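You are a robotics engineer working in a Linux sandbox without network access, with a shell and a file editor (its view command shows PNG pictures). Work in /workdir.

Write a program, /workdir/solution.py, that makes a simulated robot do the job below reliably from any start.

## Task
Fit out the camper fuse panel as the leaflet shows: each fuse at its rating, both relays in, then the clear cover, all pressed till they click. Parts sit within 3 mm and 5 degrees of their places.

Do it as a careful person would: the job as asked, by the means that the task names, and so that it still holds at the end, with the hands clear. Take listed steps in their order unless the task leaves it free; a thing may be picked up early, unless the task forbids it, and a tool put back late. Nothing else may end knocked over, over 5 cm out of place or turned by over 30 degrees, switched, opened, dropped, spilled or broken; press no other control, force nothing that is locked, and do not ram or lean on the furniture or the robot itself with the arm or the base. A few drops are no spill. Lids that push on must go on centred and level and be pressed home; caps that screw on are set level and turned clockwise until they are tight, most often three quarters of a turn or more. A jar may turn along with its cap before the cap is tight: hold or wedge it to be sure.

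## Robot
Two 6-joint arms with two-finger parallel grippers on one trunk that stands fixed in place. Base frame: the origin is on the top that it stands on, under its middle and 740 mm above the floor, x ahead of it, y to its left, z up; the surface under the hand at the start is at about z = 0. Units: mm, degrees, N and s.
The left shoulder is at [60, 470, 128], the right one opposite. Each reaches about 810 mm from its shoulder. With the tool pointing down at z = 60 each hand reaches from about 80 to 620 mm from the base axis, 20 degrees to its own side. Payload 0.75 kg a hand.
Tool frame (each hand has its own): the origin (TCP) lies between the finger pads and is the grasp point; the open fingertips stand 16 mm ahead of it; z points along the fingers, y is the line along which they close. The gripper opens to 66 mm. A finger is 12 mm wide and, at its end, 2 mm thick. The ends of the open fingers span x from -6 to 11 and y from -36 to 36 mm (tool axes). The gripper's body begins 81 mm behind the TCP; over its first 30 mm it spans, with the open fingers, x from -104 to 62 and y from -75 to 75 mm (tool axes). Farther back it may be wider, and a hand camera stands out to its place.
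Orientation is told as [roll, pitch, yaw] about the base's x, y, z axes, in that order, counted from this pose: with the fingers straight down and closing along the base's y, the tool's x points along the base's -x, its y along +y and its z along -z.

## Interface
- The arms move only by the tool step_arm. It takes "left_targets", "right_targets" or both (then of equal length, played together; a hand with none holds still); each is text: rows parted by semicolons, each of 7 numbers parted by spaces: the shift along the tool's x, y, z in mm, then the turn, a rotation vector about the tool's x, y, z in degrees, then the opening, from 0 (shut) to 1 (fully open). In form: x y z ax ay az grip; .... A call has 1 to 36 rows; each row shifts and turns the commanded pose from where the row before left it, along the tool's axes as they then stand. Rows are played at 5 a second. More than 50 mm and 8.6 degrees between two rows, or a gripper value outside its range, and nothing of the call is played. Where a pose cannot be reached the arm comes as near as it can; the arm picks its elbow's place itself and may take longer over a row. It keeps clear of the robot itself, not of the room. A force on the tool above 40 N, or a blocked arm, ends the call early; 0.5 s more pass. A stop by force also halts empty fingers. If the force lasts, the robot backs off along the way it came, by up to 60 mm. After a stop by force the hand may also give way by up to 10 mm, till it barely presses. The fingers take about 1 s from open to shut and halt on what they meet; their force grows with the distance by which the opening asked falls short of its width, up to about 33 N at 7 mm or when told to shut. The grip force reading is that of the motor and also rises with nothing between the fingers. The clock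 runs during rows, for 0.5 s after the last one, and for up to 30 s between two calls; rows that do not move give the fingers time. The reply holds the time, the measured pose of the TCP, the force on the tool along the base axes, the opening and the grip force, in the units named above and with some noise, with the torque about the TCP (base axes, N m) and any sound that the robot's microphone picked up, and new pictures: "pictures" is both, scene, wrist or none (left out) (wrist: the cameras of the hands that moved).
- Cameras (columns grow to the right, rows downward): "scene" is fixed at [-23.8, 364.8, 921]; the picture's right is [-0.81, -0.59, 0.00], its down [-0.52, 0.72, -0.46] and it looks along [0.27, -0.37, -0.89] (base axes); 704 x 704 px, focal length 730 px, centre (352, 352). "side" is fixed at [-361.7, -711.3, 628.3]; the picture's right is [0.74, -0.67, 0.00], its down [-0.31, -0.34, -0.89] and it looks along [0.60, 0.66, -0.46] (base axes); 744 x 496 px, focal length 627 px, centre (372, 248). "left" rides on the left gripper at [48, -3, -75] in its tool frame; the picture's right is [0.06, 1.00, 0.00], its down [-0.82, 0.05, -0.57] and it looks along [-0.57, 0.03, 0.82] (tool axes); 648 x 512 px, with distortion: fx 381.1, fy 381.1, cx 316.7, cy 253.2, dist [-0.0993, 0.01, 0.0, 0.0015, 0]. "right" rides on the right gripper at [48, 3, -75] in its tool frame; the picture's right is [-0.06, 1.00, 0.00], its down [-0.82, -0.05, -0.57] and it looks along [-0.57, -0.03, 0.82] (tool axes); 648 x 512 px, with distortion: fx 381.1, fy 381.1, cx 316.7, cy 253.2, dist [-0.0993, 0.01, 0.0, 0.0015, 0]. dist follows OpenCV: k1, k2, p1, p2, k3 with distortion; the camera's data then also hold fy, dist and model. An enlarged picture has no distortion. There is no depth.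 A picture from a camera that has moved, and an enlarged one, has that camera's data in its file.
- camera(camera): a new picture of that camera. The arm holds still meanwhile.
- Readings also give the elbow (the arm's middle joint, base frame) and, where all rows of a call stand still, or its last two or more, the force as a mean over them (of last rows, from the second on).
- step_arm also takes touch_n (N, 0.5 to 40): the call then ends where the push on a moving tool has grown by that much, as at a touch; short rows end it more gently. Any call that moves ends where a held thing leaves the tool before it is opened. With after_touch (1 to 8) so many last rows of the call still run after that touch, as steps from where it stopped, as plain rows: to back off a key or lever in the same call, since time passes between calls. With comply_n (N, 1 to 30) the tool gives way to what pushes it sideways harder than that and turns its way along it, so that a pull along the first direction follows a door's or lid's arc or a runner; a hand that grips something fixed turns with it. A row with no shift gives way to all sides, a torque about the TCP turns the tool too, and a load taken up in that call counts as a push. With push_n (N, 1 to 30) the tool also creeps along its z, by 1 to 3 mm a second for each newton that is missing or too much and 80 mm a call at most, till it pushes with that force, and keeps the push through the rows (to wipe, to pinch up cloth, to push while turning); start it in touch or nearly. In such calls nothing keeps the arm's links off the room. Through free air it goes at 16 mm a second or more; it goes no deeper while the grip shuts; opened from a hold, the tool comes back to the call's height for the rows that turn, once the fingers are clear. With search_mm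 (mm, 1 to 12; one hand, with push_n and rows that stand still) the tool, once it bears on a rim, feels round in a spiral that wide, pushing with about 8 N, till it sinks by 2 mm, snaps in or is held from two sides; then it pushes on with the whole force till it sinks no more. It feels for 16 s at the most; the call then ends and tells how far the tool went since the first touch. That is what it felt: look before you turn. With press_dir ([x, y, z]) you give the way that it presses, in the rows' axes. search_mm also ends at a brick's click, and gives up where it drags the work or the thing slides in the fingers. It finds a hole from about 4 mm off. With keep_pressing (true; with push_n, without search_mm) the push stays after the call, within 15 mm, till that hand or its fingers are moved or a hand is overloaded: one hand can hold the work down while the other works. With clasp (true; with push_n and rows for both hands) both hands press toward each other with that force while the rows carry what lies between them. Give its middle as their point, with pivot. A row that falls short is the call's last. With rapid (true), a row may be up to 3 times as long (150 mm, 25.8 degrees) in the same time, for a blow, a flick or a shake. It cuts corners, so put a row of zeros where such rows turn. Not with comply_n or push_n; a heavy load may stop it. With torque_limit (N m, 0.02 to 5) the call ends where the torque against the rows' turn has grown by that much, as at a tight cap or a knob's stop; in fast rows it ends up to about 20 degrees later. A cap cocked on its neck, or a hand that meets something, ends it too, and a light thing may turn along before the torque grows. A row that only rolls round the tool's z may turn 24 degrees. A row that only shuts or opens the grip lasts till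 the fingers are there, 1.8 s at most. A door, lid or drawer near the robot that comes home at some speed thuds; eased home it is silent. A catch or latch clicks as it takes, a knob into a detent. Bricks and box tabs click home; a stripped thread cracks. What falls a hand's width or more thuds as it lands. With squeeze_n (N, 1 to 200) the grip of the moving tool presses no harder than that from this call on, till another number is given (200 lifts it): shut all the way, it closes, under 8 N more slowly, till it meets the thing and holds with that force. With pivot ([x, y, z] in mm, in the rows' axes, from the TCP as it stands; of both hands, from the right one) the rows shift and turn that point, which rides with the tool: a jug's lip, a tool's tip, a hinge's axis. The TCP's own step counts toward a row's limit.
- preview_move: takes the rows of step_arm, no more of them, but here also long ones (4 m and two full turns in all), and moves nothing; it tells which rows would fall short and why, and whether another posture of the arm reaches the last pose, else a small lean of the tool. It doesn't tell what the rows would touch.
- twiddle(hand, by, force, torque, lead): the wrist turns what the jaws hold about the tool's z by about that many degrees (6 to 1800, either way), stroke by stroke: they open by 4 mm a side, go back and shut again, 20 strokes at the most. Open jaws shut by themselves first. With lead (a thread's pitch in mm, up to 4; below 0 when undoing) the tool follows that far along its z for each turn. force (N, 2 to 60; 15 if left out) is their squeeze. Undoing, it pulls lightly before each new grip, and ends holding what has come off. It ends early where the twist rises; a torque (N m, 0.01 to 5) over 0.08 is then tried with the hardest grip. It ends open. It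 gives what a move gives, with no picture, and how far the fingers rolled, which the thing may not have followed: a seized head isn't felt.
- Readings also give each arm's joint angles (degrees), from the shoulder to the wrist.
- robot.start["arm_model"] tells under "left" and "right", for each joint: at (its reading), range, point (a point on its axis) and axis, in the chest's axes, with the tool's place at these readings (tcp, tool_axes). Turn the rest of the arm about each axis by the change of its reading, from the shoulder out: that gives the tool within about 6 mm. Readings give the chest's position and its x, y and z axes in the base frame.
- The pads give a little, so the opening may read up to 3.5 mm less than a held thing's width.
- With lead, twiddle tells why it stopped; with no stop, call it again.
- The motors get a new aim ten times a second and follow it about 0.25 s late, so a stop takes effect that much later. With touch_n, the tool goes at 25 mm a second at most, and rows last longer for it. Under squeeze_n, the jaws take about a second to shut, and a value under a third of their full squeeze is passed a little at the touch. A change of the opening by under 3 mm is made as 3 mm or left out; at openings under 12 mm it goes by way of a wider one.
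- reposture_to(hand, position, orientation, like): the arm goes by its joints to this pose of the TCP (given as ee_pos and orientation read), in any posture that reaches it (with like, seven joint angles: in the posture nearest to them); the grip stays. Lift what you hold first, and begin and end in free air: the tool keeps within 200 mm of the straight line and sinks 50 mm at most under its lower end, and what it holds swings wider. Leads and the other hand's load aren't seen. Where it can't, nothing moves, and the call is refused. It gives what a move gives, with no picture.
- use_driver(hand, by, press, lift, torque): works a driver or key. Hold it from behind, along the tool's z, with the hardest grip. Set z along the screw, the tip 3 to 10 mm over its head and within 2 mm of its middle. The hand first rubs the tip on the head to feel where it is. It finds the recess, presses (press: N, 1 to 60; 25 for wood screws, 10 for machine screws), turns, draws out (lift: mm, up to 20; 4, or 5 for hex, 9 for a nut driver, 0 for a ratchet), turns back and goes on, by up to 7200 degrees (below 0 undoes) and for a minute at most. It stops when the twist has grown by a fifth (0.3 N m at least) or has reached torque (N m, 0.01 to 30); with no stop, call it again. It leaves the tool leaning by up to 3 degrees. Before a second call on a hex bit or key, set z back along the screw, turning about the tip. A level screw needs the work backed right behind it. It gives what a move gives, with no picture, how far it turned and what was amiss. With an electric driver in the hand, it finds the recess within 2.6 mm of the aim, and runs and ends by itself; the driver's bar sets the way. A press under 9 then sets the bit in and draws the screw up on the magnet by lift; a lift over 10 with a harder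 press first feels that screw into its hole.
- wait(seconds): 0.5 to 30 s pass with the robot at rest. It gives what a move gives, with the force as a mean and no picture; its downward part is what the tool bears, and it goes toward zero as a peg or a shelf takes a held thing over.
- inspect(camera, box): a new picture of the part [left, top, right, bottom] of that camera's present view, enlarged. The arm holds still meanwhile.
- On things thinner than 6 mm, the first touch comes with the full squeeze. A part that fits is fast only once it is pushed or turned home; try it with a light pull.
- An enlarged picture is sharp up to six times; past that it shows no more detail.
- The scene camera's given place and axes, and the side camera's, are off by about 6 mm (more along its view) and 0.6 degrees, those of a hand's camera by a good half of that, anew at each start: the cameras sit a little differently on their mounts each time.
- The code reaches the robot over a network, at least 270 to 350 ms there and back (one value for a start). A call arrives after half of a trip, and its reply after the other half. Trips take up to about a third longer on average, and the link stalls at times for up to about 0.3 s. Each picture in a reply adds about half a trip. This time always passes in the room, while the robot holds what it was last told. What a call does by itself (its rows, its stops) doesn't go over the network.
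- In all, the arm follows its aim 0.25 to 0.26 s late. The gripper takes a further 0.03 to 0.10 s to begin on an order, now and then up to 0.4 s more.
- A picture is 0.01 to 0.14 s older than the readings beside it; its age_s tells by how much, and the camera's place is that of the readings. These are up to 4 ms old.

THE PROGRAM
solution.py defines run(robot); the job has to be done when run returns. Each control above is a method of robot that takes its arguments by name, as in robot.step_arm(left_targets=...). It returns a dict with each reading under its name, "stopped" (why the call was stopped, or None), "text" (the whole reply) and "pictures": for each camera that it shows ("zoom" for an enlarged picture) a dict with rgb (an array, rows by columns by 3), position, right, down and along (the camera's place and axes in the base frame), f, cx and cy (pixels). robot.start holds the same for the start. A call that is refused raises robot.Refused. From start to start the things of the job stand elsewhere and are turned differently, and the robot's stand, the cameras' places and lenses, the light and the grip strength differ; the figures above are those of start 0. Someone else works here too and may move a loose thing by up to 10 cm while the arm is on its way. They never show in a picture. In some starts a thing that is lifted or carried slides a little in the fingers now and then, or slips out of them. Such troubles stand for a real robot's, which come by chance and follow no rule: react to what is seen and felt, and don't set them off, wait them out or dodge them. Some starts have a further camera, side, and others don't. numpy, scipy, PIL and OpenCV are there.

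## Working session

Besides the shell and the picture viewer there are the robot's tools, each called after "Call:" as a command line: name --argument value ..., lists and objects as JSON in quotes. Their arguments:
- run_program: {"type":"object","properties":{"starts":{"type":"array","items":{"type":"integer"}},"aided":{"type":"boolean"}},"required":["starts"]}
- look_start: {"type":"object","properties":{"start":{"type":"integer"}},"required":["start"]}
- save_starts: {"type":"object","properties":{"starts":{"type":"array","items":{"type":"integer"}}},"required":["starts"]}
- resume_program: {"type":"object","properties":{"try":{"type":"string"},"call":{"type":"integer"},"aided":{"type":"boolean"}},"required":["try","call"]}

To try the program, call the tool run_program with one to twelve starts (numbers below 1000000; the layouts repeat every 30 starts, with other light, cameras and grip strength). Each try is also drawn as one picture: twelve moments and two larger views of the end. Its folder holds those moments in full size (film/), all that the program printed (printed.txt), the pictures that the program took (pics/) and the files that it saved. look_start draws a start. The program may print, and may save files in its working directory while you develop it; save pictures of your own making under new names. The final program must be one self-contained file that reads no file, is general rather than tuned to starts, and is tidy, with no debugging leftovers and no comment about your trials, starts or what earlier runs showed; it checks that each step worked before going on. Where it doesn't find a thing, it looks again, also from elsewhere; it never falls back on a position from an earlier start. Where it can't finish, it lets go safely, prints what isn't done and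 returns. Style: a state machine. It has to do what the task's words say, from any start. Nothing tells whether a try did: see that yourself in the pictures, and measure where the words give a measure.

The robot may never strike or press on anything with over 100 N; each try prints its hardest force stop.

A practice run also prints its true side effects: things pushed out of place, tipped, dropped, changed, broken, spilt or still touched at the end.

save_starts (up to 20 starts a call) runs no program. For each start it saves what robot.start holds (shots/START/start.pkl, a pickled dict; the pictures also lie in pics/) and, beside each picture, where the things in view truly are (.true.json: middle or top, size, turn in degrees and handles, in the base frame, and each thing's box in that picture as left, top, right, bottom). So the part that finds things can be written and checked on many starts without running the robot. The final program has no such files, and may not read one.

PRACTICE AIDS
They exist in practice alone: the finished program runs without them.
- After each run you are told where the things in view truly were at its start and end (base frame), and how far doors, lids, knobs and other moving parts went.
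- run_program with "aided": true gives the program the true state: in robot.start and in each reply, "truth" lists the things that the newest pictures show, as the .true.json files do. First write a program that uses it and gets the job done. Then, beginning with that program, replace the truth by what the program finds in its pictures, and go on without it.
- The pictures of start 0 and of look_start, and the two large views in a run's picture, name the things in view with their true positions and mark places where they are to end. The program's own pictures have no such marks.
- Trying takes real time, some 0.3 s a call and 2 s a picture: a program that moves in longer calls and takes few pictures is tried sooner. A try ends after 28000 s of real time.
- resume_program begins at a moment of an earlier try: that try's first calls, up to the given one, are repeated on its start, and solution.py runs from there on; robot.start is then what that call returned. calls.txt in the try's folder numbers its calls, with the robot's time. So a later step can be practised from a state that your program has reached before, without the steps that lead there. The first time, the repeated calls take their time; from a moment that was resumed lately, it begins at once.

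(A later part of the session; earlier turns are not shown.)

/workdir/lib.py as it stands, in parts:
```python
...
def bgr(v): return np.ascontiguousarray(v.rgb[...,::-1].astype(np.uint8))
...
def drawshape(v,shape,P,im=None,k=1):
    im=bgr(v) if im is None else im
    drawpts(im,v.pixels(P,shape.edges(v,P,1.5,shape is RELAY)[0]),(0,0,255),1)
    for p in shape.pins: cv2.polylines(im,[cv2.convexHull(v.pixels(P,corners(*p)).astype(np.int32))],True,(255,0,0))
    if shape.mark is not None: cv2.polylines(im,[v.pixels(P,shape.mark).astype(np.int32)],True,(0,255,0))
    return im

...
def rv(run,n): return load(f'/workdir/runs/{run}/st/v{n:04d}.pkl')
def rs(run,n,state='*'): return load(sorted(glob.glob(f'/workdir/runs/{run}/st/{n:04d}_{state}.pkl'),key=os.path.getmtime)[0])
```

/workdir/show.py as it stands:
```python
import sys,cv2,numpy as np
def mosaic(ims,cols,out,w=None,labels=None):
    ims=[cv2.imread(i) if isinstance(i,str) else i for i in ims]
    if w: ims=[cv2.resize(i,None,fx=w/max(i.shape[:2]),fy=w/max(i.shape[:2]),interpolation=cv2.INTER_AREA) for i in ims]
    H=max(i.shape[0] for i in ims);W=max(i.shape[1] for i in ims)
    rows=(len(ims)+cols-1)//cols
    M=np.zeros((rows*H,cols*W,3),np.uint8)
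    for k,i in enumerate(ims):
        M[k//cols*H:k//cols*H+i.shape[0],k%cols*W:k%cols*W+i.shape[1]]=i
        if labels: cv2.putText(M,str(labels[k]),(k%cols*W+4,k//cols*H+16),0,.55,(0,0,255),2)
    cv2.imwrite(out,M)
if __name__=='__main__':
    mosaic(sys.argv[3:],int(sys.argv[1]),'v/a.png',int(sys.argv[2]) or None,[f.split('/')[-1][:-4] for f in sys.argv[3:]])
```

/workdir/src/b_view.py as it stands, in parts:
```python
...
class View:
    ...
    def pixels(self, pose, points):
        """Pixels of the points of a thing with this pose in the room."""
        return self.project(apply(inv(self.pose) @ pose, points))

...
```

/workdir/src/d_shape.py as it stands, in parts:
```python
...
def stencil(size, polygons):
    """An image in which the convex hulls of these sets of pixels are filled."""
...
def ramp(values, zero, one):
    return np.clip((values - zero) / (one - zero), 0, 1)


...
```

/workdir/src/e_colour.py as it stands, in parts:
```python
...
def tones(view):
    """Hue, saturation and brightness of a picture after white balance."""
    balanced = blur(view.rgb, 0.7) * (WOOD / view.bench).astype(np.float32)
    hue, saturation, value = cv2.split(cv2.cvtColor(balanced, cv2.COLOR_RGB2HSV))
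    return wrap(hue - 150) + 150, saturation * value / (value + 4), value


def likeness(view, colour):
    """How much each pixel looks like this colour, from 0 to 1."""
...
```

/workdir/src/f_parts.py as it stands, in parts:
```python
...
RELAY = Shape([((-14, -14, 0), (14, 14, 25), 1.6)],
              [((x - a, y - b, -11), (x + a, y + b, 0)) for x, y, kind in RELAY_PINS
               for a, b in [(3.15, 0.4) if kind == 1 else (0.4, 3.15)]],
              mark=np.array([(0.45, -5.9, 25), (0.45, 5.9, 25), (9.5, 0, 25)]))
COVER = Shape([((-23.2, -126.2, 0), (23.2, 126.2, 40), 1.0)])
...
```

View /workdir/v/a.png

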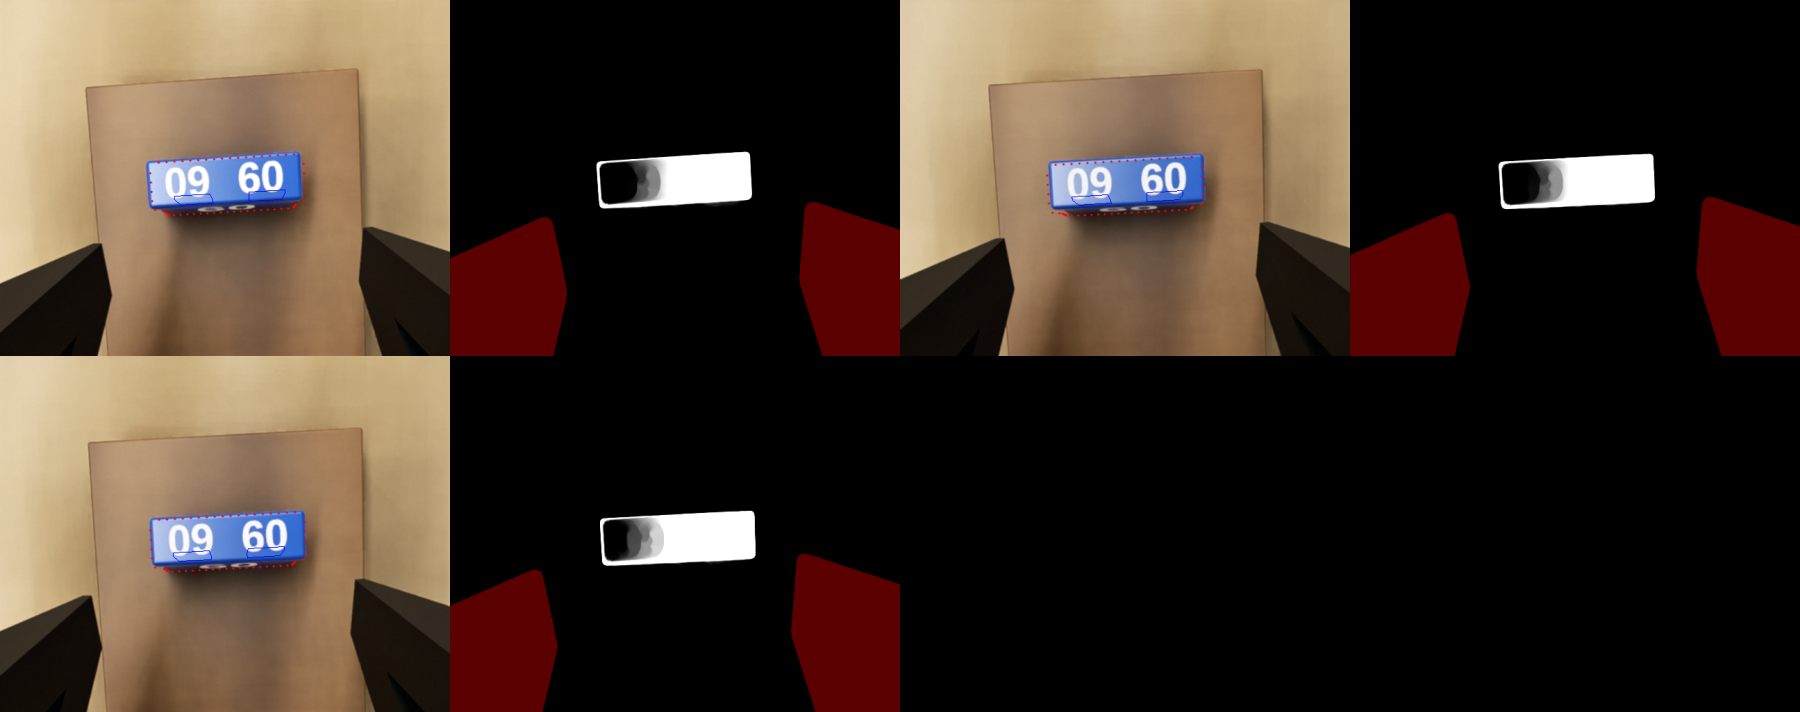

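```bash
cd /workdir && python sm.py 033_start8 | tail -1; sed -n '/first relay/,$p' runs/033_start8/log.txt | grep -v '^       [fF]' | head -90; ls runs/033_start8 runs/033_start8/film
```

```text
first relay t=538: LOC260 q.74 r0>0/4.0S PIC262 slip(6d,6mm) SET276 LOC288 q.76 r45>-45/2.8 PIC290 slip(10d,4mm) INS301 t/o slip(4d,3mm) seek(-2.0,-0.4,z2.7) PRE315 h1.6/F34 PRE339 h1.5/F34 PRE365 h1.2/F34 LOC389 q.38 SUR391 LOC410 q.00 LOC412 q.00 LOC414 q.00 LOC416 q.17 SUR419 LOC438 q.00 LOC440 q.20 LOC442 q.00 LOC444 q.82 r45>-45/2.9 PIC446 !again LOC450 q.34 SUR452 LOC472 q.00 LOC474 q.00 FIN476 <<Not done: first relay>> <<Not done: second relay>> <<Not done: cover>>
[260] t=538 locate first relay right
     find_part v262 q=0.74 [ 207.15 -186.49   14.  ] up [ 0. -1. -0.] moved [-0.35  1.01 -4.  ]
[262] t=541 plan first relay right
     plan right 0 > 0 open 42 cost 4.0 ('station', array([ 190.83, -246.25,   14.  ]), array([ 0., -1.,  0.])) cpu 1.4
[262] t=541 pick first relay right
     find_again v265 q=0.48 fill=0.63 [ 0.    0.15 -0.   -0.26  0.02 -0.85]
     find_held v272 q=0.83 w=26.9 [ 1.05 -0.12 -0.29  0.55 -0.27  0.42]
[273] t=566 carry first relay right
     find_held v274 q=0.72 w=26.9 [ 5.52  0.37 -0.73  0.08  6.14  0.8 ]
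     find_held v276 q=0.77 w=26.9 [-3.35 -0.03  0.92 -0.06 -0.64 -0.34]
[276] t=574 set_down first relay right
     touch 8 [-0.76 -0.51  0.02] F [0.2 3.1 8.4] rot [ 1.99 -0.6  -0.  ]
[288] t=591 locate first relay right
     find_part v290 q=0.76 [ 179.4  -243.13   14.  ] up [-1. -0.  0.] moved [-0.6  -3.13  0.  ]
[290] t=593 plan first relay right
     plan right 45 > -45 open 42 cost 2.8 final cpu 0.0
[290] t=593 pick first relay right
     find_again v292 q=0.42 fill=0.63 [-0.31  0.    0.    0.3  -0.09 -0.31]
     find_held v296 q=0.71 w=26.9 [ 4.15 -9.8  -1.66  4.36  2.22 -1.73]
[297] t=609 carry first relay right
     find_held v298 q=0.57 w=26.9 [ 0.92  2.1   1.6  -1.43  0.23 -1.07]
     find_held v301 q=0.33 w=26.9 [ 0.24  1.48  0.66 -0.74  0.19  0.84]
[301] t=620 insert first relay right
     panel here v302 None
     touch 6 [-0.27  0.25  0.44] F [-1.1  0.5  3.3] rot [1.25 0.87 0.97]
   !! 309 step ['the right tool went : [-0.3, 0.3, -1.1]']
   !! 310 step ['stopped in row 2 (right hand): the force on the tool changed by as much as was asked; the commanded ']
     find_held v311 q=0.74 w=26.9 [-3.74  4.5  -0.38 -3.08 -1.59  3.32]
     SEEK [-1.98  4.02  2.23 -1.21 -0.06  2.74] tip [-1.98 -0.44 -8.23]
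[315] t=656 press first relay right
     touch 7 [0.49 0.25 0.36] F [1.5 2.4 3.9] rot [ 0.48 -0.4   0.04]
     PRESS height 1.5655995523260273 clicks 0
[339] t=695 press first relay right
     touch 9 [0.93 0.96 0.37] F [ 5.1  3.7 15.2] rot [ 0.83 -1.13  0.07]
     PRESS height 1.4592350180246214 clicks 0
[365] t=732 press first relay right
     touch 7 [0.07 0.17 0.42] F [ 4.7  3.1 13.3] rot [ 0.67 -0.61  0.08]
     PRESS height 1.249048591091018 clicks 0
[389] t=766 locate first relay right
     find_part v391 q=0.38 [ 399.83 -201.77   41.5 ] up [ 0. -0.  1.] moved [ 2.84 13.76 -1.25]
[391] t=767 survey first relay right
[410] t=806 read first relay left
     leaflet [  9.   585.31   7.6 ] holders [array([177. , 245. ,  12.5]), array([   0.,  270., -230.])] [('grey', array([ 198., -198.]), 3), ('grey', array([ 178., -130.]), 3), ('clear', array([ 362., -492.]), 0)]
[410] t=806 locate first relay left
     find_part v412 q=0.00 [ 181.4  -222.58   44.07] up [0. 1. 0.] moved [-16.1  -25.08  26.07]
[412] t=814 locate first relay left
     find_part v414 q=0.00 [ 352.11 -122.92   42.44] up [0. 1. 0.] moved [29.61  4.58 24.44]
[414] t=818 locate first relay left
     find_part v416 q=0.00 [ 360.1  -179.46   23.33] up [0. 1. 0.] moved [25.1  13.04  5.33]
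[416] t=822 locate first relay left
     find_part v419 q=0.17 [ 510.99 -119.03   34.  ] up [-1.  0.  0.] moved [38.49 15.97 16.  ]
[419] t=835 survey first relay right
[438] t=874 read first relay left
     leaflet [  9.   585.31   5.1 ] holders [array([177. , 245. ,  12.5]), array([   0.,  270., -230.])] [('grey', array([ 200., -170.]), 3), ('grey', array([ 338., -168.]), 3), ('clear', array([ 362., -495.]), 0)]
[438] t=874 locate first relay left
     find_part v440 q=0.00 [ 188.61 -163.25   -7.24] up [0. 1. 0.] moved [-11.39   6.75 -25.24]
[440] t=884 locate first relay left
     find_part v442 q=0.20 [ 512.42 -123.36   32.5 ] up [-0. -0.  1.] moved [42.42 -8.36 14.5 ]
[442] t=888 locate first relay left
     find_part v444 q=0.00 [ 354.44 -104.78   35.34] up [0. 1. 0.] moved [31.94  2.72 17.34]
[444] t=892 locate first relay left
     find_part v446 q=0.82 [ 169.28 -128.79   14.  ] up [ 0. -1. -0.] moved [ -3.22 -16.29  -4.  ]
[446] t=896 plan first relay left
     plan right 45 > -45 open 42 cost 2.9 final cpu 0.0
[446] t=896 pick first relay left
     find_again v450 q=0.14 fill=0.28 None
[450] t=915 locate first relay right
     find_part v452 q=0.34 [ 153.54 -137.59   32.5 ] up [ 0. -0.  1.] moved [-15.74  -8.8   18.5 ]
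[452] t=919 survey first relay right
[472] t=966 read first relay left
     leaflet [  9.   585.31   7.6 ] holders [array([177. , 245. ,  12.5]), array([   0.,  270., -230.])] [('grey', array([ 195., -222.]), 3), ('grey', array([ 335., -215.]), 3), ('clear', array([ 362., -492.]), 0)]
[472] t=966 locate first relay left
     find_part v474 q=0.00 [ 165.71 -211.85   -6.43] up [0. 1. 0.] moved [-29.29  10.65 -24.43]
[474] t=976 locate first relay left
     find_part v476 q=0.00 [ 346.85 -168.53   42.19] up [0. 1. 0.] moved [ 29.35 -11.03  24.19]
[476] t=979 finish first relay left
Not done: first relay
Not done: second relay
Not done: cover
runs/033_start8:
calls.txt
film
film.png
log.txt
pics
printed.txt
solution.py
st

runs/033_start8/film:
00_0s.png
01_26s.png
02_71s.png
03_104s.png
04_155s.png
05_195s.png
06_296s.png
07_392s.png
08_554s.png
09_686s.png
10_892s.png
11_987s.png
```

```bash
cd /workdir && cat > t35.py <<'E'
from lib import *
R='033_start8'
ims=[];L=[]
for n in (272,274,276,290,292,296,298,301,302,311,391,450):
    v=rv(R,n); ims.append(bgr(v)); L.append(n)
mosaic(ims,4,'v/a.png',450,L)
E
python t35.py;  sed -n '/^\[301\]/,/^\[339\]/p' runs/033_start8/log.txt; sed -n 309,318p runs/033_start8/calls.txt | cut -c1-250
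```

```text
[301] t=620 insert first relay right
     panel here v302 None
     touch 6 [-0.27  0.25  0.44] F [-1.1  0.5  3.3] rot [1.25 0.87 0.97]
   !! 309 step ['the right tool went : [-0.3, 0.3, -1.1]']
   !! 310 step ['stopped in row 2 (right hand): the force on the tool changed by as much as was asked; the commanded ']
     find_held v311 q=0.74 w=26.9 [-3.74  4.5  -0.38 -3.08 -1.59  3.32]
     SEEK [-1.98  4.02  2.23 -1.21 -0.06  2.74] tip [-1.98 -0.44 -8.23]
       f2 [ 6.64  7.98 -8.14] [0.5 0.7 1.3] lead [-0.1   0.28 -1.07  3.09  1.11 -2.15] rot [ 2.69 -1.89  3.88]
[315] t=656 press first relay right
     touch 7 [0.49 0.25 0.36] F [1.5 2.4 3.9] rot [ 0.48 -0.4   0.04]
       F14 [-1.95 -1.25 -3.73] [ 4.5  5.1 14.4] lead [-0.02  0.18  0.4  -0.08  0.19 -0.1 ] rot [0.12 0.04 0.08]
       F20 [-1.73 -1.22 -3.85] [-3.9 -2.3 20.3] lead [ 0.03  0.95  0.35 -0.22 -1.04 -0.17] rot [ 0.22 -0.07  0.08]
       F23 [-0.17 -0.74 -4.01] [ 0.2  0.1 25.4] lead [ 0.09  1.18  0.48 -0.12 -0.77 -0.16] rot [ 0.39 -0.38  0.08]
       F25 [-0.23 -0.73 -4.11] [-0.6 -2.9 23.5] lead [ 0.29  1.29  0.28  0.41 -0.56 -0.18] rot [ 0.38 -0.48  0.08]
       F26 [-0.08 -0.73 -4.1 ] [ 1.4  3.  25.7] lead [ 0.04  1.5   0.38 -0.23 -0.1   0.03] rot [ 0.37 -0.57  0.28]
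       F27 [-0.09 -0.59 -4.13] [-2.2 -5.2 26.6] lead [ 0.54  1.8   0.26  0.47 -0.73  0.07] rot [ 0.48 -0.57  0.38]
       F28 [-0.04 -0.62 -4.2 ] [ 2.   2.3 26.8] lead [ 0.07  1.81  0.39 -0.36  0.12 -0.25] rot [ 0.37 -0.67  0.37]
       F29 [-0.04 -0.52 -4.2 ] [-5.9 -8.7 27. ] lead [ 0.57  2.16  0.37  0.74 -0.93 -0.1 ] rot [ 0.37 -0.67  0.37]
       F30 [ 0.1  -0.52 -4.2 ] [ 4.3  5.9 26.9] lead [-0.01  2.21  0.66 -0.66  0.4  -0.07] rot [ 0.36 -0.76  0.47]
       F31 [ 0.02 -0.45 -4.37] [ 0.1 -4.8 38.1] lead [ 0.55  2.73  0.7   0.82 -0.89 -0.18] rot [ 0.26 -0.76  0.47]
       F32 [ 0.06 -0.55 -4.27] [-5.  -0.6 20. ] lead [-0.07  2.23  0.39 -0.66  0.45 -0.17] rot [ 0.25 -0.86  0.47]
       F33 [ 0.08 -0.58 -4.44] [ 1.9  2.2 39.3] lead [ 0.15  3.16  1.13  0.1  -0.3  -0.06] rot [ 0.15 -0.85  0.57]
       F34 [ 0.13 -0.51 -4.41] [-4.  -2.9 29.5] lead [ 0.2   2.83  0.79  0.2  -0.24 -0.25] rot [ 0.04 -0.95  0.56]
     PRESS height 1.5655995523260273 clicks 0
       f0 [ 0.33 -0.36 -3.88] [-8.4 -8.8  5.5] lead [ 0.21  0.33 -0.39 -0.03 -0.37  0.  ] rot [-0.05 -0.84  0.66]
[339] t=695 press first relay right
309 647.2 s step_arm
310 648.5 s step_arm
311 648.8 s inspect
312 650.5 s step_arm
313 652.2 s step_arm
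314 654.4 s step_arm
315 655.5 s reposture_to
316 663.0 s step_arm
317 664.2 s step_arm
318 665.5 s step_arm
```

View /workdir/v/a.png

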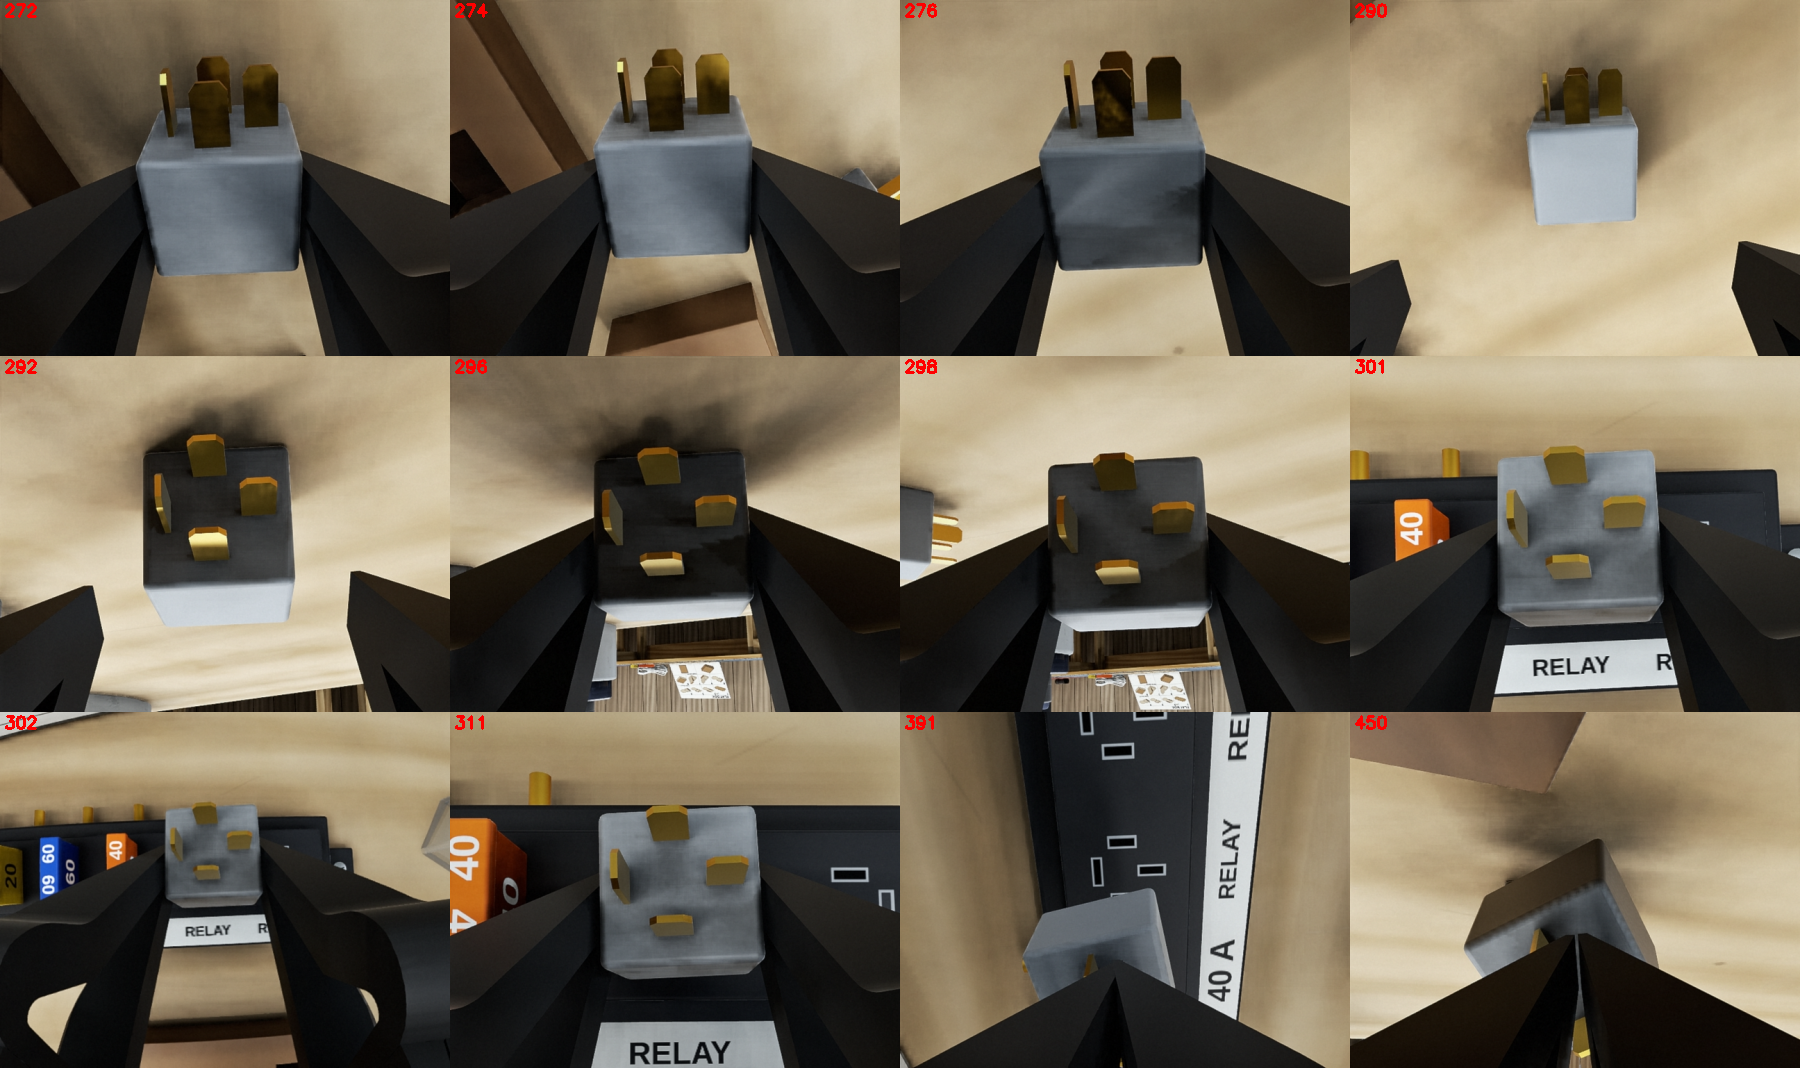

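```bash
cd /workdir && cat > t35.py <<'E'
from lib import *
R='033_start8'
j,_=rs(R,288,'locate'); j2,_=rs(R,290,'plan')
print(j.part.pose, j2.part.pose)
ims=[]
for n,P in ((290,j2.part.pose),(292,j2.part.pose)):
    view=rv(R,n)
    ims.append(drawshape(view,RELAY,P))
    value = tones(view)[2]
    body = stencil(view.size, [view.pixels(P, RELAY.points)])
    glare = np.percentile(value[body > 0], 70)
    for m in (likeness(view,'yellow'),ramp(value, glare + 25, glare + 45)* (1 - likeness(view, "wood")), tones(view)[1]):
        ims.append(cv2.cvtColor((m*255).astype(np.uint8),cv2.COLOR_GRAY2BGR))
view=rv(R,290); h,s,v=tones(view)
for r in range(100,170,8): print([(int(h[r,c]),round(float(s[r,c]),2),int(v[r,c])) for c in (290,325,375,420)])
mosaic(ims,4,'v/a.png',450)
E
python t35.py
```

```text
[[   0.5    -0.     -0.87  190.83]
 [   0.87    0.      0.5  -246.25]
 [   0.     -1.      0.     14.  ]
 [   0.      0.      0.      1.  ]] [[   0.      0.51    0.86  168.64]
 [  -0.      0.86   -0.51 -236.76]
 [  -1.     -0.      0.     14.  ]
 [   0.      0.      0.      1.  ]]
[(31, 0.41, 127), (32, 0.86, 63), (37, 0.74, 69), (32, 0.41, 127)]
[(31, 0.41, 112), (34, 0.72, 78), (39, 0.85, 58), (32, 0.41, 119)]
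[(30, 0.42, 92), (38, 0.85, 58), (39, 0.84, 59), (33, 0.41, 116)]
[(31, 0.42, 79), (38, 0.83, 59), (38, 0.82, 57), (33, 0.41, 115)]
[(30, 0.43, 74), (38, 0.83, 60), (38, 0.83, 56), (32, 0.42, 111)]
[(31, 0.47, 44), (38, 0.82, 65), (40, 0.83, 59), (31, 0.42, 108)]
[(34, 0.51, 28), (38, 0.84, 61), (40, 0.81, 66), (30, 0.42, 103)]
[(35, 0.61, 23), (39, 0.84, 64), (40, 0.82, 72), (30, 0.42, 102)]
[(29, 0.18, 67), (38, 0.82, 54), (40, 0.77, 75), (30, 0.41, 97)]
```

View /workdir/v/a.png

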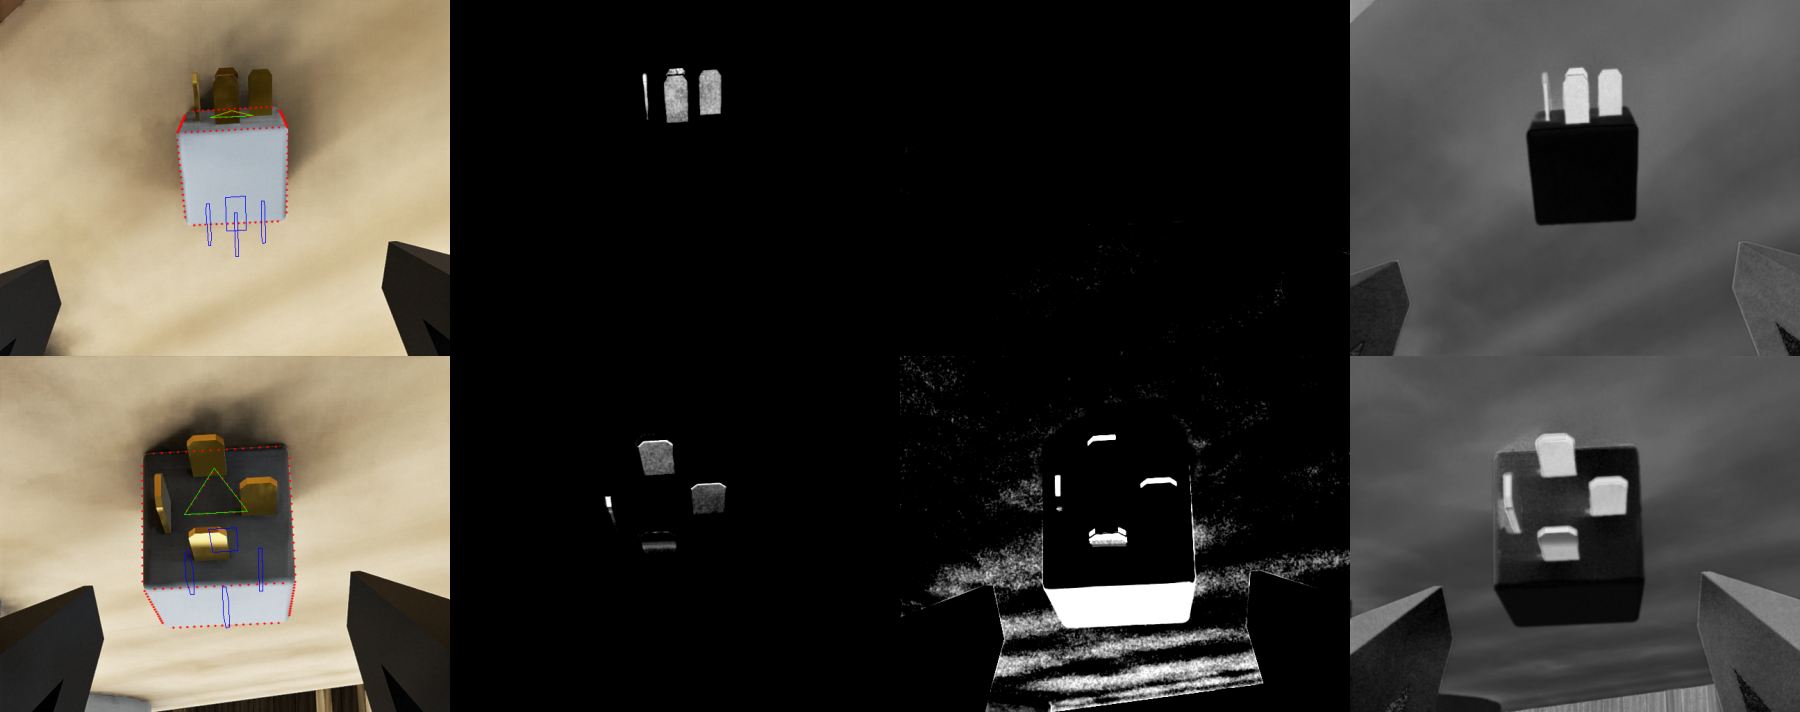

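```bash
cd /workdir && sed -n '/locate cover/,$p' runs/033_start10/log.txt | grep -v '^       [fF]' | head -30; echo; sed -n '/locate cover/,$p' runs/033_start11/log.txt | grep -v '^       [fF]' | head -70
```

```text
[432] t=890 locate cover right
     find_cover v434 q=0.69 [   0.      0.     89.76  460.97 -724.17    0.  ] moved [  0.    -0.    -0.24 -16.67 -48.47   0.  ]
[434] t=897 plan cover right
     plan right 0 > 0 open 60 cost 0.0 final cpu 0.1
[434] t=897 pick cover right
     find_cover v436 q=0.56 [   0.      0.     91.41  419.62 -732.89    0.  ] moved [ 0.    0.    1.64 -8.89 41.31 -0.  ]
     find_again v436 q=0.14 fill=0.07 [ 0.    0.    1.64 -8.89 41.31 -0.  ]
[436] t=905 plan cover right
     plan right 0 > 0 open 60 cost 0.0 final cpu 0.1
[436] t=905 pick cover right
     find_cover v438 q=0.51 [   0.      0.     95.63  372.44 -745.52    0.  ] moved [  0.     0.     4.22 -11.47  47.48  -0.  ]
     find_again v438 q=0.04 fill=0.07 [  0.     0.     4.22 -11.47  47.48  -0.  ]
[438] t=908 plan cover right
     plan right 0 > 0 open 60 cost 0.0 final cpu 0.1
[438] t=908 pick cover right
     find_cover v440 q=0.51 [   0.      0.    101.73  323.29 -766.07    0.  ] moved [ -0.     0.     6.1  -15.63  50.93  -0.  ]
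     find_again v440 q=0.06 fill=0.07 [ -0.     0.     6.1  -15.63  50.93  -0.  ]
[440] t=913 plan cover right
     plan right 0 > 0 open 60 cost 0.0 final cpu 0.1
[440] t=913 pick cover right
     find_cover v442 q=0.59 [   0.     -0.    106.53  290.68 -791.62    0.  ] moved [  0.    -0.     4.8  -18.38  37.12   0.  ]
     find_again v442 q=0.21 fill=0.06 [  0.    -0.     4.8  -18.38  37.12   0.  ]
[442] t=918 plan cover right
     plan right 0 > 0 open 60 cost 0.0 final cpu 0.1
[442] t=918 pick cover right
     find_cover v444 q=0.58 [   0.     -0.    108.37  249.37 -820.37    0.  ] moved [  0.    -0.     1.84 -15.81  47.77   0.  ]
     find_again v444 q=0.18 fill=0.06 [  0.    -0.     1.84 -15.81  47.77   0.  ]
[444] t=923 plan cover right
     plan right 0 > 0 open 60 cost 0.0 final cpu 0.1
[444] t=923 pick cover right

[399] t=850 locate cover right
     find_cover v401 q=0.87 [   0.      0.     60.6   378.64 -341.22    0.  ] moved [ 0.   -0.    0.6  -7.98 11.4   0.  ]
[401] t=854 plan cover right
     plan right 0 > 0 open 60 cost 0.0 final cpu 0.1
[401] t=854 pick cover right
     find_cover v403 q=0.98 [   0.      0.     60.62  378.89 -340.37    0.  ] moved [0.   0.   0.02 0.86 0.19 0.  ]
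     find_again v403 q=0.99 fill=0.12 [0.   0.   0.02 0.86 0.19 0.  ]
[410] t=874 locate cover right
     find_cover v412 q=0.93 [   0.      0.     60.6   377.91 -340.72    0.  ] moved [ 0.    0.   -0.02 -0.79  0.69 -0.  ]
[412] t=879 plan cover right
     plan right 0 > 0 open 60 cost 0.0 final cpu 0.1
[412] t=879 pick cover right
     find_cover v414 q=0.99 [   0.      0.     60.6   378.91 -340.21    0.  ] moved [ 0.    0.    0.    0.94 -0.62  0.  ]
     find_again v414 q=0.99 fill=0.11 [ 0.    0.    0.    0.94 -0.62  0.  ]
     find_held v418 q=0.93 w=46.7 [-0.11  0.34  0.06 -0.71 -1.11 -0.41]
[419] t=895 carry cover right
     find_held v420 q=0.78 w=46.7 [-0.25  1.18 -0.   -0.64 -0.91  0.06]
     find_held v423 q=0.84 w=46.7 [-0.05 -0.76 -0.07  0.46  1.43  0.19]
[423] t=905 insert cover right
     panel here v424 None
     touch 6 [ 1.37  0.1  -0.51] F [4.5 5.1 7.7] rot [ 0.3  -0.19 -0.29]
   !! 431 step ['the right tool went : [-2.7, -6.3, -9.6]', 'stopped in row 3 (right hand): it sank and bears again, or is held from two sides; ']
     find_held v432 q=0.71 w=46.9 [  0.46   0.13  -0.08   0.11 -11.21   5.25]
     SEEK [  1.62  -0.84  -0.11  -0.64 -16.76   3.08] tip [ -0.4  -16.77   3.08]
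     touch 11 [0.89 1.12 9.42] F [ 8.6  9.1 16.4] rot [ 1.44 -1.19 -0.5 ]
   !! 445 step ['the right tool went : [-1.0, -2.0, -16.4]', 'stopped in row 3 (right hand): it sank and bears again, or is held from two sides; ']
     find_held v446 q=0.70 w=46.9 [-2.47 -0.08 -0.01 -0.03 -8.08  2.97]
     SEEK [-2.03 -1.12  0.51  0.14 -9.24  3.77] tip [ 0.27 -9.23  3.77]
     touch 6 [-0.38  2.22  6.28] F [ 2.2  6.  10.6] rot [ 1.   -0.3   0.39]
   !! 454 step ['the right tool went : [0.7, 0.4, -6.5]', 'stopped in row 3 (right hand): it sank and bears again, or is held from two sides; ']
     find_held v455 q=0.56 w=46.9 [-10.1    0.05   0.16   0.36  -9.43  10.79]
     SEEK [-8.13 -0.75  0.47  0.85 -4.56 17.9 ] tip [ 0.91 -4.54 17.9 ]
     touch 6 [0.45 0.63 9.52] F [10.5  9.7  3.4] rot [ 1.29 -0.89 -0.16]
   !! 463 step ['the right tool went : [-3.4, -3.5, -6.3]', 'stopped in row 3 (right hand): it sank and bears again, or is held from two sides; ']
     find_held v464 q=0.44 w=47.1 [-10.08   0.01  -0.9    0.01  -3.49   7.3 ]
     SEEK [-7.07 -2.33 -1.25 -2.45 -7.37 17.67] tip [-2.35 -7.41 17.67]
     touch 6 [1.42 0.58 8.96] F [8.  8.5 3. ] rot [ 1.28 -1.32 -0.22]
   !! 472 step ['the right tool went : [0.8, 0.3, -7.2]']
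   !! 473 step ['stopped in row 7 (right hand): the force on the tool changed by as much as was asked; the commanded ']
     find_held v474 q=0.15 w=46.9 None
     SEEK [ 5.34 -2.97 -1.5   4.44  2.47  7.89] tip [4.4  2.54 7.89]
     touch 7 [0.47 1.13 5.11] F [10.9  7.9 -1. ] rot [ 0.58 -1.11 -0.33]
   !! 484 step ['the right tool went : [-0.2, -0.3, -6.3]']
   !! 485 step ['stopped in row 4 (right hand): the force on the tool changed by as much as was asked; the commanded ']
     find_held v486 q=0.17 w=46.0 None
     SEEK [ 2.57 -2.92  0.96 -0.19  4.7  -0.94] tip [-0.25  4.7  -0.94]
[490] t=1055 press cover right
     touch 12 [-0.13  0.24  4.37] F [5.8 7.1 4.7] rot [ 1.21 -1.01  0.04]
     PRESS height -39.527443578565304 clicks 0
[519] t=1100 press cover right
     touch 4 [ 1.1  -0.62  0.5 ] F [2.4 3.9 2.4] rot [-0.   -0.08 -0.31]
   !! 535 step ['stopped in row 3 (right hand): the force on the tool passed its limit at 45 N (the readings are from']
     PRESS height -39.42715727305408 clicks 0
[537] t=1128 press cover right
     touch 10 [ 0.82 -0.95 -0.37] F [ 0.1 -4.6  4.7] rot [ 0.81 -1.5  -0.03]
   !! 559 step ['stopped in row 3 (right hand): the force on the tool passed its limit at 46 N (the readings are from']
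     PRESS height -40.0097290946473 clicks 0
[561] t=1164 plan cover right
[561] t=1164 survey cover right
   !! 566 step ['right hand out of reach, approached as far as the arm can: row 7 (row 7: joint 5 at its end (1 is at']
[580] t=1203 read cover left
     leaflet [  3.   573.87 132.55] holders [array([171. , 157.5,  50. ]), array([   0. ,  277.5, -120. ])] [('clear', array([462., -92.]), 0)]
[580] t=1203 locate cover left
     find_cover v582 q=0.54 [ -0.    -0.    -0.93 465.83 -91.16   0.  ] moved [-0.   -0.   -9.93  3.5   0.8   0.  ]
[582] t=1210 survey cover left
[601] t=1245 read cover right
     leaflet [  3.   573.87 130.05] holders [array([171. , 157.5,  50. ]), array([   0. ,  277.5, -120. ])] [('clear', array([465., -95.]), 0)]
[601] t=1245 locate cover right
     find_cover v603 q=0.65 [ -0.    -0.    -0.13 462.   -81.97   0.  ] moved [-0.   -0.   -9.13 -0.93 13.34  0.  ]
[603] t=1251 plan cover right
```

```bash
cd /workdir && cat > t35.py <<'E'
from lib import *
R='033_start10'
j,_=rs(R,434,'plan')
ims=[cv2.imread(f'runs/{R}/film/00_0s.png'),drawshape(rv(R,434),COVER,j.part.pose)]
for l in open(f'runs/{R}/log.txt'):
    if 'leaflet' in l: print(l)
print(j.part.other_places)
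R='033_start11'
for n in (403,418,423,424,432,446,455,464,486,582):
    ims.append(bgr(rv(R,n)))
mosaic(ims,4,'v/a.png',450)
E
python t35.py; grep -i cover runs/033_start10/printed.txt | head; sed -n '/^\[401\]/,/^\[412\]/p' runs/033_start11/log.txt; sed -n 403,411p runs/033_start11/calls.txt
```

```text
     leaflet None holders [array([  0. , 225. , -22.5]), array([165. , 250. , 162.5])] [('green', array([240., 108.]), 0), ('red', array([228.,  70.]), 3), ('yellow', array([268., 225.]), 3), ('blue', array([275., 265.]), 3), ('orange', array([250., 145.]), 1), ('grey', array([145., -50.]), 3), ('grey', array([ 240., -205.]), 3), ('clear', array([ 412., -708.]), 0)]

[]
Not done: cover
[401] t=854 plan cover right
     plan right 0 > 0 open 60 cost 0.0 final cpu 0.1
[401] t=854 pick cover right
     find_cover v403 q=0.98 [   0.      0.     60.62  378.89 -340.37    0.  ] moved [0.   0.   0.02 0.86 0.19 0.  ]
     find_again v403 q=0.99 fill=0.12 [0.   0.   0.02 0.86 0.19 0.  ]
[410] t=874 locate cover right
     find_cover v412 q=0.93 [   0.      0.     60.6   377.91 -340.72    0.  ] moved [ 0.    0.   -0.02 -0.79  0.69 -0.  ]
[412] t=879 plan cover right
403 861.9 s camera
404 864.4 s step_arm
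405 866.6 s step_arm
406 867.9 s step_arm
407 869.1 s step_arm
408 870.3 s step_arm
409 871.8 s step_arm
410 873.9 s step_arm
411 879.2 s step_arm
```

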